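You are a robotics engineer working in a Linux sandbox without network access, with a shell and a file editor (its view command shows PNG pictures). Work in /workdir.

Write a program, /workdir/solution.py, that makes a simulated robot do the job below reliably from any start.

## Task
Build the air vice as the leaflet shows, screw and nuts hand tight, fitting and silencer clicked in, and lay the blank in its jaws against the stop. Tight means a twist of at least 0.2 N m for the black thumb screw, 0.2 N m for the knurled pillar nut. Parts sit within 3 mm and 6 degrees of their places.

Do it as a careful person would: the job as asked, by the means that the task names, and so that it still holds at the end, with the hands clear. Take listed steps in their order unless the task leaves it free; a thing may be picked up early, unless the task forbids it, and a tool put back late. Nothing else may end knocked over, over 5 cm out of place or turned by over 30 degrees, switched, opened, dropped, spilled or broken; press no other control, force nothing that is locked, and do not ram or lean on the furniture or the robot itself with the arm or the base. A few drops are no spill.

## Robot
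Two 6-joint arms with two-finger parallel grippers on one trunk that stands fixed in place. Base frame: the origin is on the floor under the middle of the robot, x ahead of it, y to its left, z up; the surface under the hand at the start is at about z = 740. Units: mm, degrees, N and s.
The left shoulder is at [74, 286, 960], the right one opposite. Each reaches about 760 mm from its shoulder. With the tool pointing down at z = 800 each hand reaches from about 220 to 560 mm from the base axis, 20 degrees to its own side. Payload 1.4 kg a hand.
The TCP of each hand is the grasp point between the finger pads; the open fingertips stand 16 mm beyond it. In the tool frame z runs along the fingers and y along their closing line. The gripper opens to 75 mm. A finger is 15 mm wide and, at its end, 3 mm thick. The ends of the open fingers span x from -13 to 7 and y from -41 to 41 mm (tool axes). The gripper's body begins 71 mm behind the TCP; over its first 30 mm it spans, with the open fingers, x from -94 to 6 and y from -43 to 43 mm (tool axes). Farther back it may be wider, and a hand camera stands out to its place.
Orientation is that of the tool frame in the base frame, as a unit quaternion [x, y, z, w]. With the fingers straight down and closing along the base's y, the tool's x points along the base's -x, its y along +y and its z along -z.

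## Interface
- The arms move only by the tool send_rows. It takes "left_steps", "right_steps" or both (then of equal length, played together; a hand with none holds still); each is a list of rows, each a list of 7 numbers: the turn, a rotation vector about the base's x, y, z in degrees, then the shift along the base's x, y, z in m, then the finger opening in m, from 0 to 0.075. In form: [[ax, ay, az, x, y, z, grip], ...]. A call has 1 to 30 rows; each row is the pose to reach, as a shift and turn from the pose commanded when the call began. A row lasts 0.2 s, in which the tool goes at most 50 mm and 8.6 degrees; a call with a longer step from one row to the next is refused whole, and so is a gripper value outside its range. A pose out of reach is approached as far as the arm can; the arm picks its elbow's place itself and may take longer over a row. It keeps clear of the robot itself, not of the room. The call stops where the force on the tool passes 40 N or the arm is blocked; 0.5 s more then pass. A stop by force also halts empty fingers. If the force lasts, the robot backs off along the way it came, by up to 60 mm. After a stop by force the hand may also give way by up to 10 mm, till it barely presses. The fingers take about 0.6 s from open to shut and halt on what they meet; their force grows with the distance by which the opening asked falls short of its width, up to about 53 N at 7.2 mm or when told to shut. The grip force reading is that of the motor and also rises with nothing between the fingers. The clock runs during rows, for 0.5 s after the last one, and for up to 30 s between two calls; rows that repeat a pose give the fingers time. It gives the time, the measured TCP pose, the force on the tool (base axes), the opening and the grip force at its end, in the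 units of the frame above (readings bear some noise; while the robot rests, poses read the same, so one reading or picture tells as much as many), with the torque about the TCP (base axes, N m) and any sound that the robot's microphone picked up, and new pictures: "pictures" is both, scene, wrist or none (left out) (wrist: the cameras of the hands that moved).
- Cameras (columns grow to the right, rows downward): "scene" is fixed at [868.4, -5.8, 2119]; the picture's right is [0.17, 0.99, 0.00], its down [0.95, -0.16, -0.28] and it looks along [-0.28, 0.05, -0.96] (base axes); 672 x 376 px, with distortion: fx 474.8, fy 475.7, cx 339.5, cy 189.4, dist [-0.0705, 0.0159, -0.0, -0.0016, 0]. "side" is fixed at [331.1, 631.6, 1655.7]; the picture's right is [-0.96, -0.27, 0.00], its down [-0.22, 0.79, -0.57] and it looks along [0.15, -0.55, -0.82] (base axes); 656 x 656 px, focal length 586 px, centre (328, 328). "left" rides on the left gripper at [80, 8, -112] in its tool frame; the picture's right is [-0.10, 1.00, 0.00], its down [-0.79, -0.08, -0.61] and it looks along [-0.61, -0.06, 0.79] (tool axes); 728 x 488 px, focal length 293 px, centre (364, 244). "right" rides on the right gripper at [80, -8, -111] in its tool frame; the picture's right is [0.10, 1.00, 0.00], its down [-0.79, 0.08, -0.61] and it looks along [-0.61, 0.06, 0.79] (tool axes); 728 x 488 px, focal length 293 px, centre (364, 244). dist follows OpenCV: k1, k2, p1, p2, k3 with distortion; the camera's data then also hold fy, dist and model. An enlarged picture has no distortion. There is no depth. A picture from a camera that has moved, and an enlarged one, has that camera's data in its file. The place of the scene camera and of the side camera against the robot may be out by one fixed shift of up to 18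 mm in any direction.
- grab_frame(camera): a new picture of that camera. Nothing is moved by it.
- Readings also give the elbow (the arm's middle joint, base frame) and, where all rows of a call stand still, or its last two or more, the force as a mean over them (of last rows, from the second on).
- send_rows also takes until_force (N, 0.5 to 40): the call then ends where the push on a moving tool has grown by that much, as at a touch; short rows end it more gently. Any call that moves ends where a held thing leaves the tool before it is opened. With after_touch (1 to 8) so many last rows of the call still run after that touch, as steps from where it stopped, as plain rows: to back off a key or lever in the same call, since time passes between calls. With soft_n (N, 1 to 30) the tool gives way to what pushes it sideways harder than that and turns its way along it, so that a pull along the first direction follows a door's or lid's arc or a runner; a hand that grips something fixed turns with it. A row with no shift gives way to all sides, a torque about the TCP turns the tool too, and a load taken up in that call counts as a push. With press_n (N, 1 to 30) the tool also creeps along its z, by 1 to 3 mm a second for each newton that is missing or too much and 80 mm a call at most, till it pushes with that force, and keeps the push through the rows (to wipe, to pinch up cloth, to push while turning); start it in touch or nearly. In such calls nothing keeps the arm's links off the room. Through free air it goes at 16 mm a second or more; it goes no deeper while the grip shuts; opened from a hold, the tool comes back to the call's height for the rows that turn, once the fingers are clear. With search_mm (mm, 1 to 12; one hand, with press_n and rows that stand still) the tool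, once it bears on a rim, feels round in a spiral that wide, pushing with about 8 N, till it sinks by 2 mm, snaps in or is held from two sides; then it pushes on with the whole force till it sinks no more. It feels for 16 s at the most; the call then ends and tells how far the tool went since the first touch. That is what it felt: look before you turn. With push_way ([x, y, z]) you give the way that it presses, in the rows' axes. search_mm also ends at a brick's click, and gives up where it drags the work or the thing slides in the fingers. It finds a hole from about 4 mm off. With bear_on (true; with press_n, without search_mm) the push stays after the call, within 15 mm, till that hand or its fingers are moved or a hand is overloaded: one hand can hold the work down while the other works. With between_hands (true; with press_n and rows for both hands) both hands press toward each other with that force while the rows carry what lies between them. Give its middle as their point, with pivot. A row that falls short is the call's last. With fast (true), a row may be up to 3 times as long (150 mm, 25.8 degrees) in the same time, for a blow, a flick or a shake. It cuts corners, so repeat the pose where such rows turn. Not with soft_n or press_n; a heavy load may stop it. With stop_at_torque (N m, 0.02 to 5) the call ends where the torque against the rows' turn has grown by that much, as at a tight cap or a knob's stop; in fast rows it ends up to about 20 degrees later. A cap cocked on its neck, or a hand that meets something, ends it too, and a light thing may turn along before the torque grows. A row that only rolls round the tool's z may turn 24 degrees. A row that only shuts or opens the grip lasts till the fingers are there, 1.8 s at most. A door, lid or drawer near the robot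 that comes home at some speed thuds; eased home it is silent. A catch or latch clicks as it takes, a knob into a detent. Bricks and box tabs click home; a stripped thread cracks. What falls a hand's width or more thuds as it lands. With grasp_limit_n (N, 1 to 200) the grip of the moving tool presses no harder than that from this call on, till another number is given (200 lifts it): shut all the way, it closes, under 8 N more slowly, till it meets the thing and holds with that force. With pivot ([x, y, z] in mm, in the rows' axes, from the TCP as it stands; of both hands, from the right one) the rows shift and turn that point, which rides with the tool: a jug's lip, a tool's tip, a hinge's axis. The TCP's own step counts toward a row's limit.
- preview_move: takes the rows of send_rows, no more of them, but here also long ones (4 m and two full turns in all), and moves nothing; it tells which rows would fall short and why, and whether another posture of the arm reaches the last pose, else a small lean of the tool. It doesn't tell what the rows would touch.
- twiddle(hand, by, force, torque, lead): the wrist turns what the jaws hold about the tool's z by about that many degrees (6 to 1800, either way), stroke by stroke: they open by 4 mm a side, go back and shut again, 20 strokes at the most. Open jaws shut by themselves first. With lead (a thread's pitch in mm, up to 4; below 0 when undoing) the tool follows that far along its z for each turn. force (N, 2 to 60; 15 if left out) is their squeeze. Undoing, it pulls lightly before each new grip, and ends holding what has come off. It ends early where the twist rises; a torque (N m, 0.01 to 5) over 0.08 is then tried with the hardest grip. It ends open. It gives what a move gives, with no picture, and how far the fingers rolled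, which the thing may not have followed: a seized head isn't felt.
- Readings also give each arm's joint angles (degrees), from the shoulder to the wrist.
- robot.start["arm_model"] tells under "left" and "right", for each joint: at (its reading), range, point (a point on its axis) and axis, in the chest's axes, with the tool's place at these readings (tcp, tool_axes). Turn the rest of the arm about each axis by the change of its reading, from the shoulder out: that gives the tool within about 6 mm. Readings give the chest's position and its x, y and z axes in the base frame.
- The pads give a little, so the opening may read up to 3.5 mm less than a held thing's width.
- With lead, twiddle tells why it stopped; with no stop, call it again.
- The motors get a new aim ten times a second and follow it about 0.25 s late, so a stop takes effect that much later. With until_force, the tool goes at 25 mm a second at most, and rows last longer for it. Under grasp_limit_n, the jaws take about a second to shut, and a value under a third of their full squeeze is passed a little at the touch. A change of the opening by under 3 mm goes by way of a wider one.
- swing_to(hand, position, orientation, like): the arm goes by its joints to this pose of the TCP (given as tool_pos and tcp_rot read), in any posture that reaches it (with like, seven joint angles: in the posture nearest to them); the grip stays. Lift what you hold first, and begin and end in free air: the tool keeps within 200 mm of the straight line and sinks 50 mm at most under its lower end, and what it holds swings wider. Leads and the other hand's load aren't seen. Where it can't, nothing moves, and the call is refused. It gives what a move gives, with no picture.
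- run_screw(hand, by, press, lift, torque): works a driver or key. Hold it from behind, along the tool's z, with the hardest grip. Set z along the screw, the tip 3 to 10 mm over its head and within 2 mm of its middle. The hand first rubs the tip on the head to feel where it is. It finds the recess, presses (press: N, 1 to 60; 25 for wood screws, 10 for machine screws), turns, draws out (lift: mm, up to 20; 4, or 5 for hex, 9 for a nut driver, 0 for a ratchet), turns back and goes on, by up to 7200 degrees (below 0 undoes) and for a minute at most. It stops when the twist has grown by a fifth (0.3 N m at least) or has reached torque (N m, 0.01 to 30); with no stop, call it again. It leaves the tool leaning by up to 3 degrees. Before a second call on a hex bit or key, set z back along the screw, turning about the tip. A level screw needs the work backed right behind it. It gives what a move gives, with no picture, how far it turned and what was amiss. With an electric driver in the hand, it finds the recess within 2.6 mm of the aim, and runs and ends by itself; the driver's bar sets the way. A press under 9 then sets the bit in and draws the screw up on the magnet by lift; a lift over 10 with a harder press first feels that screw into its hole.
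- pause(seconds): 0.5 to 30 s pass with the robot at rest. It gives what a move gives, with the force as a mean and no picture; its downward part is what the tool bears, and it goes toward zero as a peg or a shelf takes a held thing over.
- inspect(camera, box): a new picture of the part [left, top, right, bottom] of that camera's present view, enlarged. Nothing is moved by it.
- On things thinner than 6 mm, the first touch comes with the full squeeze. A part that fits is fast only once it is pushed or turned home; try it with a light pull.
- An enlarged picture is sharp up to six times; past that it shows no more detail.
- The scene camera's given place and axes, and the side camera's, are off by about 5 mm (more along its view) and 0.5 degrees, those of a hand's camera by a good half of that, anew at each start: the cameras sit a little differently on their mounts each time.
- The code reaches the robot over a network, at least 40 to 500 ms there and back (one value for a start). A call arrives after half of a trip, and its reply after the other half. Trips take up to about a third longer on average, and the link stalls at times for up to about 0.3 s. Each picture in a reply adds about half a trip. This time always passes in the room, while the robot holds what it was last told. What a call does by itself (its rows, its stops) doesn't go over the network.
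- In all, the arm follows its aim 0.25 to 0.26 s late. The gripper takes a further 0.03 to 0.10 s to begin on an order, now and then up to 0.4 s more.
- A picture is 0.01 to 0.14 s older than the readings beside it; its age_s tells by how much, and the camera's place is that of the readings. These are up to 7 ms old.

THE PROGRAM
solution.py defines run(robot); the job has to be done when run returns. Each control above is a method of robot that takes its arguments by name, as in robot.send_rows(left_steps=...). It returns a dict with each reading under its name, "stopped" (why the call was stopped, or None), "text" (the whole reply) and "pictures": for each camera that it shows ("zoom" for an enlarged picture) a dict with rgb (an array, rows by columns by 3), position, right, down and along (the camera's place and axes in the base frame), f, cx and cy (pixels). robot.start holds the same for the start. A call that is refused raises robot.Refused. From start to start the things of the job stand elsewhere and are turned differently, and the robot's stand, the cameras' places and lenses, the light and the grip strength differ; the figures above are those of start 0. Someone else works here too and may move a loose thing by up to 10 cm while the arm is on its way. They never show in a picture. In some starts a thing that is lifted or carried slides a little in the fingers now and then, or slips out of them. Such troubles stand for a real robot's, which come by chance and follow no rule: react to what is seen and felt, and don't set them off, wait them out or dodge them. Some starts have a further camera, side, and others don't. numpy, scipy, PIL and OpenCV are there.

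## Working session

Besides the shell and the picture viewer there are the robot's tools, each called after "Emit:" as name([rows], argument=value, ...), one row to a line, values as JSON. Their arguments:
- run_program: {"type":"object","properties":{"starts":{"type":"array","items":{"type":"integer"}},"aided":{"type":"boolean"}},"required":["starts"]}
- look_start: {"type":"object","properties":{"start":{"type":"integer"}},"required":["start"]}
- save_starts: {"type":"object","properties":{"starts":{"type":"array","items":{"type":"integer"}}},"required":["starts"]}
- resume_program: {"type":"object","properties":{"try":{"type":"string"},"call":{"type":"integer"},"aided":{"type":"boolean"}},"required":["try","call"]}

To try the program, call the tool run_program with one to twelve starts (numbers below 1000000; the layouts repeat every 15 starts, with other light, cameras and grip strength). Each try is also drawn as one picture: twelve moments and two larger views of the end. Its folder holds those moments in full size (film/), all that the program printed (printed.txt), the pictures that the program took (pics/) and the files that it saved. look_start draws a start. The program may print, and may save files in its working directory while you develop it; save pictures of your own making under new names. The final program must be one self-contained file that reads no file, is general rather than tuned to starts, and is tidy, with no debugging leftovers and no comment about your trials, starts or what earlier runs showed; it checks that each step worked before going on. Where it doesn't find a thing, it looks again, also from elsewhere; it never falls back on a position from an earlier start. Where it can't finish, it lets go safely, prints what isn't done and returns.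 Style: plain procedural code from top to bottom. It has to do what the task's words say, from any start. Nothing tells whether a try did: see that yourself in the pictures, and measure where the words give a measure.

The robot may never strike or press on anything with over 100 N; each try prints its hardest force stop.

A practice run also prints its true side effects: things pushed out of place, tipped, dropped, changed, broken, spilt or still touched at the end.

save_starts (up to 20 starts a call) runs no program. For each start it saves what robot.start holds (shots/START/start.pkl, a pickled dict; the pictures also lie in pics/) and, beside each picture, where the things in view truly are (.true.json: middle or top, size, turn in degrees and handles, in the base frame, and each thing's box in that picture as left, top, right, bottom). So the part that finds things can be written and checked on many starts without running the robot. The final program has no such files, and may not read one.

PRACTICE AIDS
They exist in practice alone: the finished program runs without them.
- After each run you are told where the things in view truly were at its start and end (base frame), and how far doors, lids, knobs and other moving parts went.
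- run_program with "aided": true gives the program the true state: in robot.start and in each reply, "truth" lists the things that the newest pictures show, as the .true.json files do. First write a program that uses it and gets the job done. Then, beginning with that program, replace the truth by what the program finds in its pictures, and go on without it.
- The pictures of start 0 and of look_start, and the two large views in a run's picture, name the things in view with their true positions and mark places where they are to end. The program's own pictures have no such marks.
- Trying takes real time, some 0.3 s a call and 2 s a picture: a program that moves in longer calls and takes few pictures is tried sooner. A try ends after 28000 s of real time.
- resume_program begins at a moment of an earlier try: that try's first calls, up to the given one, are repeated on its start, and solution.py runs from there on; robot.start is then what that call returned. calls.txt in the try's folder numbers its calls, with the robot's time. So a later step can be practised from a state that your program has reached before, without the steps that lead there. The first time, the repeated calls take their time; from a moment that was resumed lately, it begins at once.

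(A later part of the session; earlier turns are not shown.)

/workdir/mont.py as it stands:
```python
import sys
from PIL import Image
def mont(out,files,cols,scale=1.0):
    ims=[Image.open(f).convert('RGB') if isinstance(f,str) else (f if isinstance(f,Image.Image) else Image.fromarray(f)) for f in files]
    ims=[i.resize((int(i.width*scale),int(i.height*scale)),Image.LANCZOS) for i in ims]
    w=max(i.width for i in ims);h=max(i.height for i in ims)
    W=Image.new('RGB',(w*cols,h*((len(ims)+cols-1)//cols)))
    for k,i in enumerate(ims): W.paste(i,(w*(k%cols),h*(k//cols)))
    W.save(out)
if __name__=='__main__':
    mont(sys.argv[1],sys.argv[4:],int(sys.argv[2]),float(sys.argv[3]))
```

```bash
cd /workdir; W=100 dev/G 033_start29 0 999
```

```text
160 back cmd -150 ang -150.1 M -0.03 open 44.10 [1.6 -1.1 -2.3]
161 forth 23.5 cmd 0 ang -0.1 M 0.04 open 26.30 [-0.9 -3.3 -1.6]
162 pause cmd 0 ang -0.1 M 0.04 open 26.30 [-0.9 -3.3 -1.6]
163 back cmd -150 ang -150.1 M -0.04 open 44.20 [-0.3 -1.8 -2.3]
164 forth 23.5 cmd 0 ang -2.4 M 0.39 open 26.30 [1.8 1.9 -2.1]
165 pause cmd 0 ang -2.1 M 0.32 open 26.30 [1.9 1.9 -2.1]
166 back cmd -150 ang -149.9 M 0.01 open 44.20 [-1.5 -1.2 -2.]
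167 forth 24.5 cmd 0 ang -1.3 M 0.19 open 26.30 [1.8 0.8 -1.9]
168 pause cmd 0 ang -1.3 M 0.18 open 26.30 [1.8 0.8 -2.]
170 grip cmd -100 ang -100.4 M -0.03 open 25.70 [2.1 -1.1 -1.4]
171 step cmd -99 ang -100.0 M 0.30 open 25.70 [1.9 -2.5 -1.2]
172 step cmd -98 ang -99.7 M 0.38 open 25.70 [1.9 -3. -1.2]
173 step cmd -97 ang -99.2 M 0.44 open 25.70 [1.9 -3. -1.2]
174 step cmd -96 ang -97.5 M 0.40 open 25.70 [1.6 -2.4 -1.]
175 step cmd -95 ang -96.6 M 0.37 open 25.60 [1.5 -2.5 -1.]
176 step cmd -94 ang -95.8 M 0.43 open 25.60 [1.1 -2.7 -1.2]
177 step cmd -92 ang -94.4 M 0.53 open 25.60 [1. -3.3 -0.9]
178 step cmd -90 ang -92.7 M 0.57 open 25.60 [0.6 -3.2 -0.9]
179 step cmd -86 ang -89.6 M 0.76 open 25.70 [0.3 -3.3 -0.8]
180 step cmd -82 ang -86.5 M 0.85 open 25.70 [0.1 -3.2 -0.9]
181 step cmd -84 ang -86.5 M 0.14 open 25.70 [0.3 -0.2 -2.]
182 step cmd -86 ang -86.8 M -0.15 open 25.70 [0.3 0.2 -1.9]
183 step cmd -87 ang -86.8 M -0.15 open 25.70 [0.3 -0.1 -1.6]
184 step cmd -88 ang -87.0 M -0.26 open 25.70 [0.3 -0.3 -1.7]
185 step cmd -89 ang -87.3 M -0.37 open 25.70 [0.3 0.2 -1.7]
186 step cmd -90 ang -88.4 M -0.35 open 25.70 [0.5 0.1 -1.6]
187 step cmd -92 ang -90.5 M -0.42 open 25.60 [0.8 -0.1 -1.8]
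188 step cmd -94 ang -92.0 M -0.47 open 25.60 [1.1 -0. -1.6]
189 step cmd -98 ang -94.9 M -0.63 open 25.60 [1.5 -0.1 -1.7]
190 step cmd -102 ang -99.1 M -0.58 open 25.60 [1.8 -0.1 -1.5]
191 step cmd -108 ang -106.3 M -0.37 open 25.60 [1.8 0. -1.3]
192 step cmd -116 ang -115.6 M -0.17 open 25.60 [1.7 0.1 -1.1]
193 step cmd -130 ang -130.3 M -0.10 open 25.60 [1.9 0.4 -0.8]
194 step cmd -120 ang -120.0 M 0.15 open 25.60 [1.3 -2.7 -2.]
195 step cmd -110 ang -110.9 M 0.25 open 25.60 [1.4 -3. -1.8]
196 step cmd -105 ang -106.7 M 0.45 open 25.60 [1.2 -2.8 -1.6]
197 step cmd -100 ang -102.1 M 0.51 open 25.60 [0.8 -3.3 -1.]
198 step cmd -95 ang -98.0 M 0.62 open 25.60 [0.6 -3.4 -0.7]
199 step cmd -90 ang -93.4 M 0.71 open 25.60 [0.4 -3.3 -0.7]
```

```bash
cd /workdir
W=130 dev/G 032_start24 30 62 alight vice bearings; W=130 dev/G 032_start24 112 172 alight vice bearings group;  cd runs/032_start24/o; ls | sed -n '16,26p' | tr '\n' ' '; python3 /workdir/mont.py /workdir/v/m.png 3 0.6 $(ls *closely* | sed -n '4,6p') $(ls *examine* | sed -n '1,6p')
```

```text
43 plan dowel right pick 0.00 direct 2000.00 0.03 via 4.05 tilt 4.93 J3 61.90
43 plan dowel left pick 0.02 direct 0.03 0.03 via 1000.00 tilt 9.95 J3 64.34
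45 closely dowel 0.86 127 [-1.67 -2.02 0.5 -0.19 0.26 -0.01]
47 gripped 8.60 [-0.33 -1.24 -0.75 0.28 -0.14 -0.06]
48 site True 0.04 [569. 256. 748.] gap 9
52 held dowel 0.91 65 [0.31 0.11 -0.61 0.03 0.18 0.01]
53 peck 0 [-0.8 0.3 12.2] early 0
54 bear 1 0.00 [0.1 0.9 -6.4] [-5.3 -1.3 -1.8]
54 height 1.22 of 13.60
55 bear 1 0.00 [0.4 0.7 0.8] [-9.9 -1.5 0.6]
55 height 0.17 of 13.60
60 HOME? dowel 0.92 97 [-0.25 0.33 -0.12 -0.77 0.05 0.]
60 DONE dowel
60 plan dowel right pick 0.00 direct 2000.00 0.00 via 4.05 tilt 4.93 J3 61.90
112 HOME? fixed 0.88 449 [-0.48 0.91 0.1 0.1 0.09 0.01]
112 DONE fixed
112 plan screw left pick 1.53 direct 1.15 0.00 via 1000.00 tilt 65.12 J3 48.35
114 closely screw 0.33 305 [4.34 -6.68 -0.96 -0.5 0.54 -0.13]
114 TROUBLE the screw is not where it was
137 examine ['screw'] [431. -318. 773.] screw 0.77 [430. -318. 773.] 1.10
137 plan screw left pick 1.49 direct 1.15 0.00 via 1000.00 tilt 65.00 J3 48.60
142 closely screw 0.32 311 [6.83 -6.67 -1.22 -0.38 0.38 -0.1]
142 TROUBLE the screw is not where it was
165 examine ['screw'] [431. -318. 773.] screw 0.79 [431. -319. 773.] 1.66
165 plan screw left pick 1.35 direct 1.15 0.00 via 1000.00 tilt 65.00 J3 49.71
170 closely screw 0.28 306 [5.05 -5.44 -1.04 0.08 -0.2 0.1]
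170 TROUBLE the screw is not where it was
0114_16_closely.jpg 0132_17_again.jpg 0137_18_examine.jpg 0137_19_examine.jpg 0142_20_closely.jpg 0160_21_again.jpg 0165_22_examine.jpg 0165_23_examine.jpg 0170_24_closely.jpg 0188_25_again.jpg 0193_26_examine.jpg 
```

View /workdir/v/m.png

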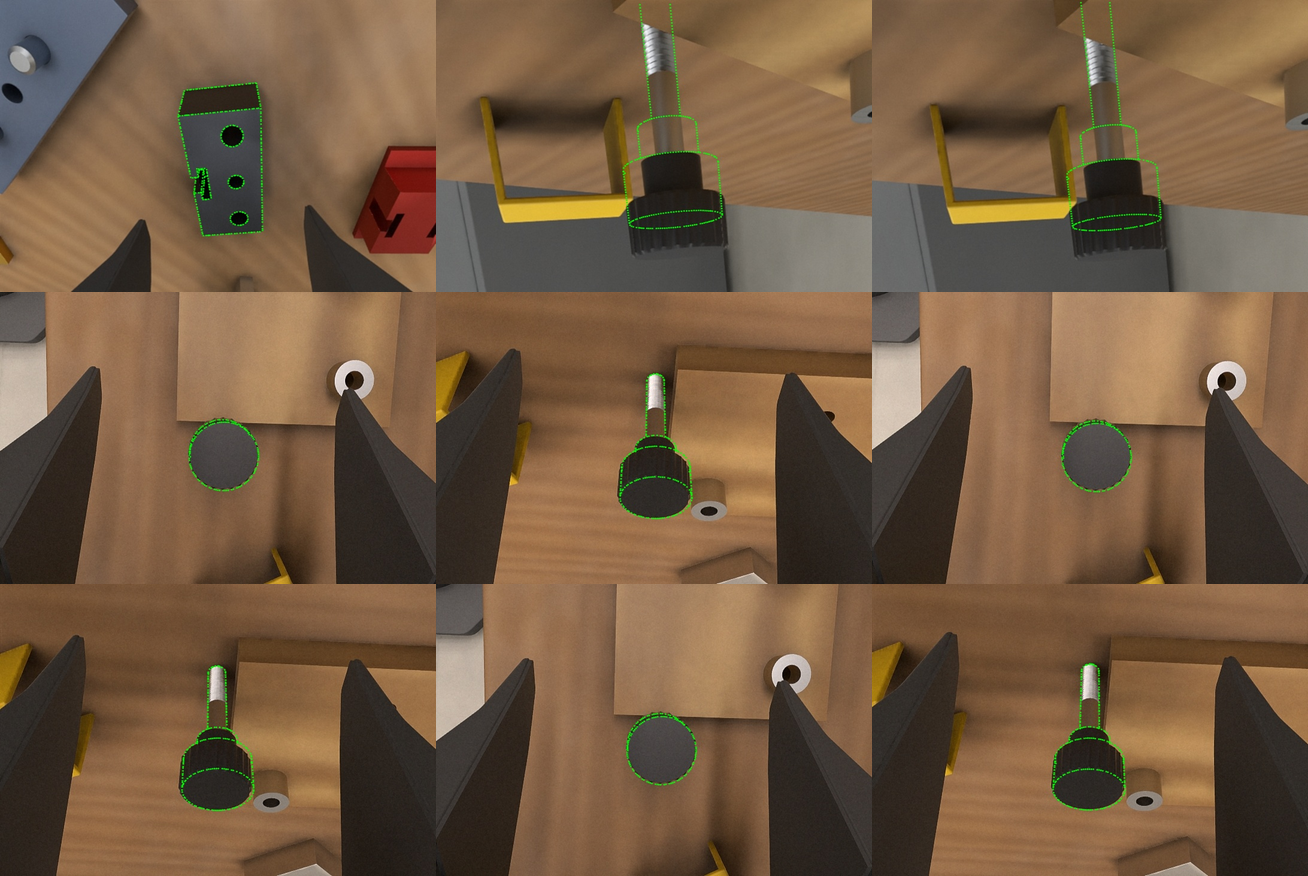

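```bash
cd /workdir; ls; ls dev; wc -l dev/s[0-9]_*.py
```

```text
__pycache__
dev
devsol.py
fallback.py
mont.py
pics
runs
shots
solution.py
start0
v
B.pkl
B2.pkl
G
J.pkl
L
N.pkl
O.pkl
O2.pkl
TOPS.pkl
V.pkl
W0.pkl
W1.pkl
W10.pkl
W11.pkl
W2.pkl
W3.pkl
W4.pkl
W5.pkl
W6.pkl
W7.pkl
W8.pkl
W9.pkl
__pycache__
a.txt
b.txt
b1.py
b2.py
b3.py
b4.py
build.py
c1.py
c2.py
d1.py
d2.py
d3.py
d4.py
dims.json
ed.py
exp.py
f1.py
f2.py
f3.py
g1.py
g2.py
g3.py
i0.py
i1.py
i2.py
kin.py
lib.py
lint.py
m1.py
m2.py
m3.py
m4.py
o1.py
ortho.py
p1.py
plib.py
plot.py
pmodels.py
q1.py
q2.py
reach.py
s1_geom.py
s2_shapes.py
s3_vision.py
s4_arm.py
s5_find.py
s6_move.py
s7_look.py
s8_plan.py
s9_work.py
t.py
tools.py
   190 dev/s1_geom.py
    57 dev/s2_shapes.py
   250 dev/s3_vision.py
    73 dev/s4_arm.py
   227 dev/s5_find.py
   228 dev/s6_move.py
   276 dev/s7_look.py
   182 dev/s8_plan.py
   452 dev/s9_work.py
  1935 total
```

```bash
cd /workdir/dev; cat s1_geom.py s2_shapes.py
```

```text
"""Builds the air vice of the leaflet and lays the blank in its jaws.

Lengths are in mm. Poses are 4 x 4 matrices. A small motion ("twist") is a shift followed by a
rotation vector in radians, about a given pivot.
"""
import itertools
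import re
from types import SimpleNamespace

import cv2
import numpy as np
from scipy.spatial import ConvexHull
from scipy.spatial.transform import Rotation

TABLE = 740.0
UP = np.array([0.0, 0.0, 1.0])
DOWN = np.diag([-1.0, 1.0, -1.0])


# ---------------------------------------------------------------- poses

def rot(vector):
    return cv2.Rodrigues(np.asarray(vector, float))[0]


def rotvec(R):
    return Rotation.from_matrix(R).as_rotvec()


def ry(degrees):
    return rot([0, np.radians(degrees), 0])


def rz(degrees):
    return rot([0, 0, np.radians(degrees)])


def pose(R=None, p=(0, 0, 0)):
    T = np.eye(4)
    if R is not None:
        T[:3, :3] = R
    T[:3, 3] = p
    return T


def inv(T):
    return pose(T[:3, :3].T, -T[:3, :3].T @ T[:3, 3])


def apply(T, points):
    return np.asarray(points, float) @ T[:3, :3].T + T[:3, 3]


def shifted(T, by):
    return pose(T[:3, :3], T[:3, 3] + by)


def about(R, pivot):
    return pose(R, pivot - R @ pivot)


def twist_pose(twist, pivot):
    return shifted(about(rot(twist[3:]), pivot), twist[:3])


def pose_twist(X, pivot):
    return np.r_[apply(X, pivot) - pivot, rotvec(X[:3, :3])]


def unit(v):
    return v / (np.linalg.norm(v, axis=-1, keepdims=True) + 1e-12)


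def lean(T):
    """Degrees between a pose's z and the vertical."""
    return np.degrees(np.arccos(np.clip(T[2, 2], -1, 1)))


def heading(T):
    return np.degrees(np.arctan2(T[1, 0], T[0, 0]))


def turn_onto(a, b):
    """The least rotation that takes direction a to direction b."""
    axis = np.cross(a, b)
    return rot(unit(axis) * np.arctan2(np.linalg.norm(axis), np.dot(a, b)))


def spread(mm, degrees, R=np.eye(3)):
    """Covariance of a twist, from standard deviations along and about the axes of R."""
    C = np.zeros((6, 6))
    C[:3, :3] = R @ np.diag(np.square(np.broadcast_to(mm, 3))) @ R.T
    C[3:, 3:] = R @ np.diag(np.square(np.radians(np.broadcast_to(degrees, 3)))) @ R.T
    return C


def lever(by):
    """Carries a twist over to a pivot that lies `by` farther on."""
    A = np.eye(6)
    A[:3, 3:] = np.cross(by, np.eye(3))
    return A


# ---------------------------------------------------------------- shapes

def hull_planes(points):
    """The outward planes of a convex piece, padded to a fixed number."""
    planes = np.unique(ConvexHull(points).equations.round(4), axis=0)
    return planes[np.arange(14) % len(planes)]


def line_points(a, b, step):
    a, b = np.asarray(a, float), np.asarray(b, float)
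    count = int(np.linalg.norm(b - a) / step + 1.37)
    return a + np.outer((np.arange(count) + 0.5) / count, b - a), np.tile(unit(b - a), (count, 1))


def ring_points(F, radius, z, count):
    a = (np.arange(count) + 0.5) * 2 * np.pi / count
    points = np.c_[radius * np.cos(a), radius * np.sin(a), np.full(count, z)]
    return apply(F, points), np.c_[-np.sin(a), np.cos(a), 0 * a] @ F[:3, :3].T


def box_creases(boxes, step):
    """Points and directions along the sharp edges of a union of boxes."""
    found = []
    for box, axis, i, j in itertools.product(boxes, range(3), (0, 1), (0, 1)):
        u, v = (axis + 1) % 3, (axis + 2) % 3
        ends = np.zeros((2, 3))
        ends[:, axis], ends[:, u], ends[:, v] = box[axis], box[u, i], box[v, j]
        points, directions = line_points(*ends, step)
        filled = 0
        for su, sv in itertools.product((-0.02, 0.02), repeat=2):
            probe = (points + su * np.eye(3)[u] + sv * np.eye(3)[v])[:, None]
            filled += ((probe > boxes[:, :, 0]) & (probe < boxes[:, :, 1])).all(2).any(1)
        found.append((points[filled % 2 == 1], directions[filled % 2 == 1]))
    return found


def shape(boxes=(), lathes=(), holes=(), lines=(), lumps=(), step=0.7):
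    """A model for seeing a thing and for keeping clear of it.

    boxes: (x0, x1, y0, y1, z0, z1); lathes: (frame, [(radius, z), ...]); holes: rims as
    (x, y, z, radius); lines: pairs of points; lumps: convex point sets that show no edges.
    """
    boxes = np.array(boxes, float).reshape(-1, 3, 2)
    edges = box_creases(boxes, step) + [line_points(a, b, step) for a, b in lines]
    pieces = [np.array(list(itertools.product(*box))) for box in boxes]
    pieces += [np.array(lump, float) for lump in lumps]
    cones = []
    for F, profile in lathes:
        edges += [ring_points(F, r, z, int(r * 9 + 4.37)) for r, z in profile]
        for (r0, z0), (r1, z1) in zip(profile, profile[1:]):
            if z1 > z0:
                pieces.append(np.vstack([ring_points(F, r0, z0, 12)[0], ring_points(F, r1, z1, 12)[0]]))
            if z1 > z0 + 2:
                cones.append((F, r0, z0, r1, z1))
    edges += [ring_points(pose(p=(x, y, 0)), r, z, int(r * 9 + 4.37)) for x, y, z, r in holes]
    edges.append((np.zeros((0, 3)), np.zeros((0, 3))))
    corners = np.vstack(pieces)
    middle = (corners.min(0) + corners.max(0)) / 2
    return dict(points=np.vstack([e[0] for e in edges]), directions=np.vstack([e[1] for e in edges]),
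                gaps=np.concatenate([np.full(len(e[0]), step if np.ptp(e[1], axis=0).max() < 0.1 else 0.7)
                                     for e in edges if len(e[0])] + [[]]),
                cones=cones, pieces=pieces, planes=np.array([hull_planes(p) for p in pieces]),
                centres=np.array([p.mean(0) for p in pieces]),
                radii=np.array([np.linalg.norm(p - p.mean(0), axis=1).max() for p in pieces]),
                corners=corners, middle=middle, radius=np.linalg.norm(corners - middle, axis=1).max())


def upright(x, y, profile):
    return pose(p=(x, y, 0)), profile


def drum(radius, z0, z1, x=0):
    return np.vstack([ring_points(pose(p=(x, 0, 0)), radius, z, 12)[0] for z in (z0, z1)])


def block(x0, x1, y0, y1, z0, z1):
    return list(itertools.product((x0, x1), (y0, y1), (z0, z1)))


def t_slot(face, way, half):
    """The boxes around a jaw's T slot, which goes in from x = face."""
    x0, x1, x2 = face, face + way * 4.07, face + way * 9.1
    boxes = [(*sorted((x0, x2)), -half, half, 0, 8.2)]
    for side in (-1, 1):
        boxes.append((*sorted((x0, x1)), *sorted((side * 4.96, side * half)), 8.2, 32))
        boxes.append((*sorted((x1, x2)), *sorted((side * 9.9, side * half)), 8.2, 32))
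    return boxes


def finger(side):
    """One finger, with its flat inner face at y = 0 of the tool frame."""
    def section(x0, x1, thickness, z):
        return [(x0, 0, z), (x1, 0, z), (x1, side * thickness, z), (x0, side * thickness, z)]
    tip, waist, root = section(-6, 5.8, 2.7, 16), section(-26.9, 6.6, 7, -11.3), section(-62, 7, 22.6, -50)
    heel = section(-60, 0, 19, -42) + section(-97, 7, 28, -55) + section(-97, 7, 28, -71)
    return shape(lumps=[tip + waist, waist + root, heel],
                 lines=[(tip[0], tip[1]), (tip[1], tip[2]), (tip[2], waist[2]), (waist[2], root[2]), (tip[0], waist[0])])


# Each thing's frame is at the middle of its foot. The base's x runs from the fixed jaw to the cylinder.
DECK, RAIL, RACK_TOP = 21.6, 27.7, 16.0
PLATE = [(-15.1, -36.5, DECK), (58.3, -36.5, DECK), (58.3, 36.5, DECK), (-15.1, 36.5, DECK)]
RACK_HOLES = [(x, -28, RACK_TOP, 5.5 if x < 0 else 4.2) for x in (-112, -67, -22, 23, 68)]
STEM = upright(0, 0, [(3.1, 0), (3.9, 0.9), (3.9, 8)])
SHAPES = dict(
    base=shape([(-135, 135, -64.9, 64.9, 0, DECK), (-15.8, 135, 36.6, 64.9, DECK, RAIL),
                (-15.8, 135, -64.9, -36.6, DECK, RAIL)],
               [upright(x, y, [(3.7, RAIL), (3.7, 49.5), (2.9, 51)]) for x in (13.1, 92.2) for y in (-52, 52)]
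               + [upright(x, y, [(2.9, RAIL), (2.9, 32.8), (1.7, 34.8)]) for x in (-1.9, 28.1) for y in (-52, 52)],
               [(-116, 26, DECK, 5.1), (-116, -26, DECK, 5.1), (-116, 0, DECK, 4.2), (-54.7, 37.6, DECK, 5.1)],
               [(PLATE[i - 1], PLATE[i]) for i in range(4)], step=2),
    rack=shape([(-135, 135, -52, 52, 0, RACK_TOP)],
               [upright(x, 28, [(3.7, RACK_TOP), (3.7, 26.6), (2.5, 28)]) for x in (-112, -58, -4, 50, 113)],
               RACK_HOLES, step=2),
    leaflet=shape(lumps=[block(0, 230, -210, 210, 0, 4) + [(150, -210, 280), (150, 210, 280)]], step=2,
                  lines=[((0, -210, 4), (0, 210, 4)), ((0, -210, 4), (20, -210, 41)), ((0, 210, 4), (20, 210, 41))]),
    spacer=shape(lathes=[upright(0, 0, [(9, 0), (9, 14)])], holes=[(0, 0, 14, 4.3), (0, 0, 0, 4.3)]),
    dowel=shape(lathes=[upright(0, 0, [(3.5, 0), (5, 1.7), (5, 28.3), (3.5, 30)])]),
    fixed=shape([(-19, 9.9, -38, 38, 0, 32)] + t_slot(19, -1, 38),
                holes=[(-5, y, z, r) for y, r in ((-26, 5.35), (0, 4.25), (26, 5.35)) for z in (0, 32)]),
    screw=shape(lathes=[upright(0, 0, [(2.8, 0), (3.9, 1.5), (3.9, 42), (8, 42), (8, 52), (13.1, 52), (13.1, 66)])]),
    slider=shape([(-10.9, 10.9, -25, 25, 0, 32), (-20, 20, 25, 36, 0, 5.7), (-20, 20, -36, -25, 0, 5.7)]
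                 + t_slot(-20, 1, 25) + t_slot(20, -1, 25)),
    keeper=shape([(-24, 24, -18, 18, 0, 10)],
                 holes=[(x, 7, z, r) for x, r in ((-15.1, 3.8), (0, 4.7), (15.1, 3.8)) for z in (0, 10)]),
    cylinder=shape([(-30, 30, -25, 25, 0, 42), (-20, 20, 25, 63, 6, 15.9), (-20, 20, -63, -25, 6, 15.9)],
                   [(pose(ry(-90), (0, 0, 20.3)), [(9.9, 30), (9.9, 31), (3.9, 31), (3.9, 74), (8.2, 74), (8.2, 78)])],
                   [(0, y, z, 4.5) for y in (-52, 52) for z in (6, 15.9)] + [(x, 0, 42, 4.25) for x in (-18, 18)]),
    nut=shape(lathes=[upright(0, 0, [(7.5, 0), (7.5, 23.8), (12.6, 23.8), (12.25, 37)])],
              holes=[(0, 0, 37, 4.3), (0, 0, 0, 4.3)]),
    soft=shape([(0, 7.6, -28, 28, 0, 40), (7.6, 11.6, -28, 28, 0, 35), (-4.7, 0, -4.4, 4.4, 10.5, 31.8),
                (-9.1, -4.7, -9.3, 9.3, 10.5, 31.8)]),
    guard=shape([(-16.4, 16.4, -25.5, 25.5, 33.6, 36.3), (-16.4, 16.4, 22.7, 25.5, 0, 33.6),
                 (-16.4, 16.4, -25.5, -22.7, 0, 33.6)]),
    silencer=shape(lathes=[STEM, upright(0, 0, [(6.8, 16), (5.2, 30.1), (4, 31.5)])], lumps=[drum(7.8, 8, 16)]),
    fitting=shape(lathes=[STEM, upright(0, 0, [(7, 16), (7, 27)])], holes=[(0, 0, 27, 2.9)], lumps=[drum(7.8, 8, 16)]),
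    pin=shape(lathes=[upright(0, 0, [(3.6, 0), (5, 1.6), (5, 51.6), (5, 64.5), (3.8, 66)])]),
    blank=shape([(-32, 32, -28.2, 28.2, 0, 19)]),
    finger=finger(1),
    thumb=finger(-1),
    palm=shape(lumps=[block(-97, 7, -45, 45, -90, -64), drum(33, -250, -90, -44)]),
    limb=shape(lumps=[block(-75, 45, -50, 50, -40, 300)]),
)
ROUND = ("dowel", "screw", "nut", "spacer", "silencer", "fitting", "pin")
```

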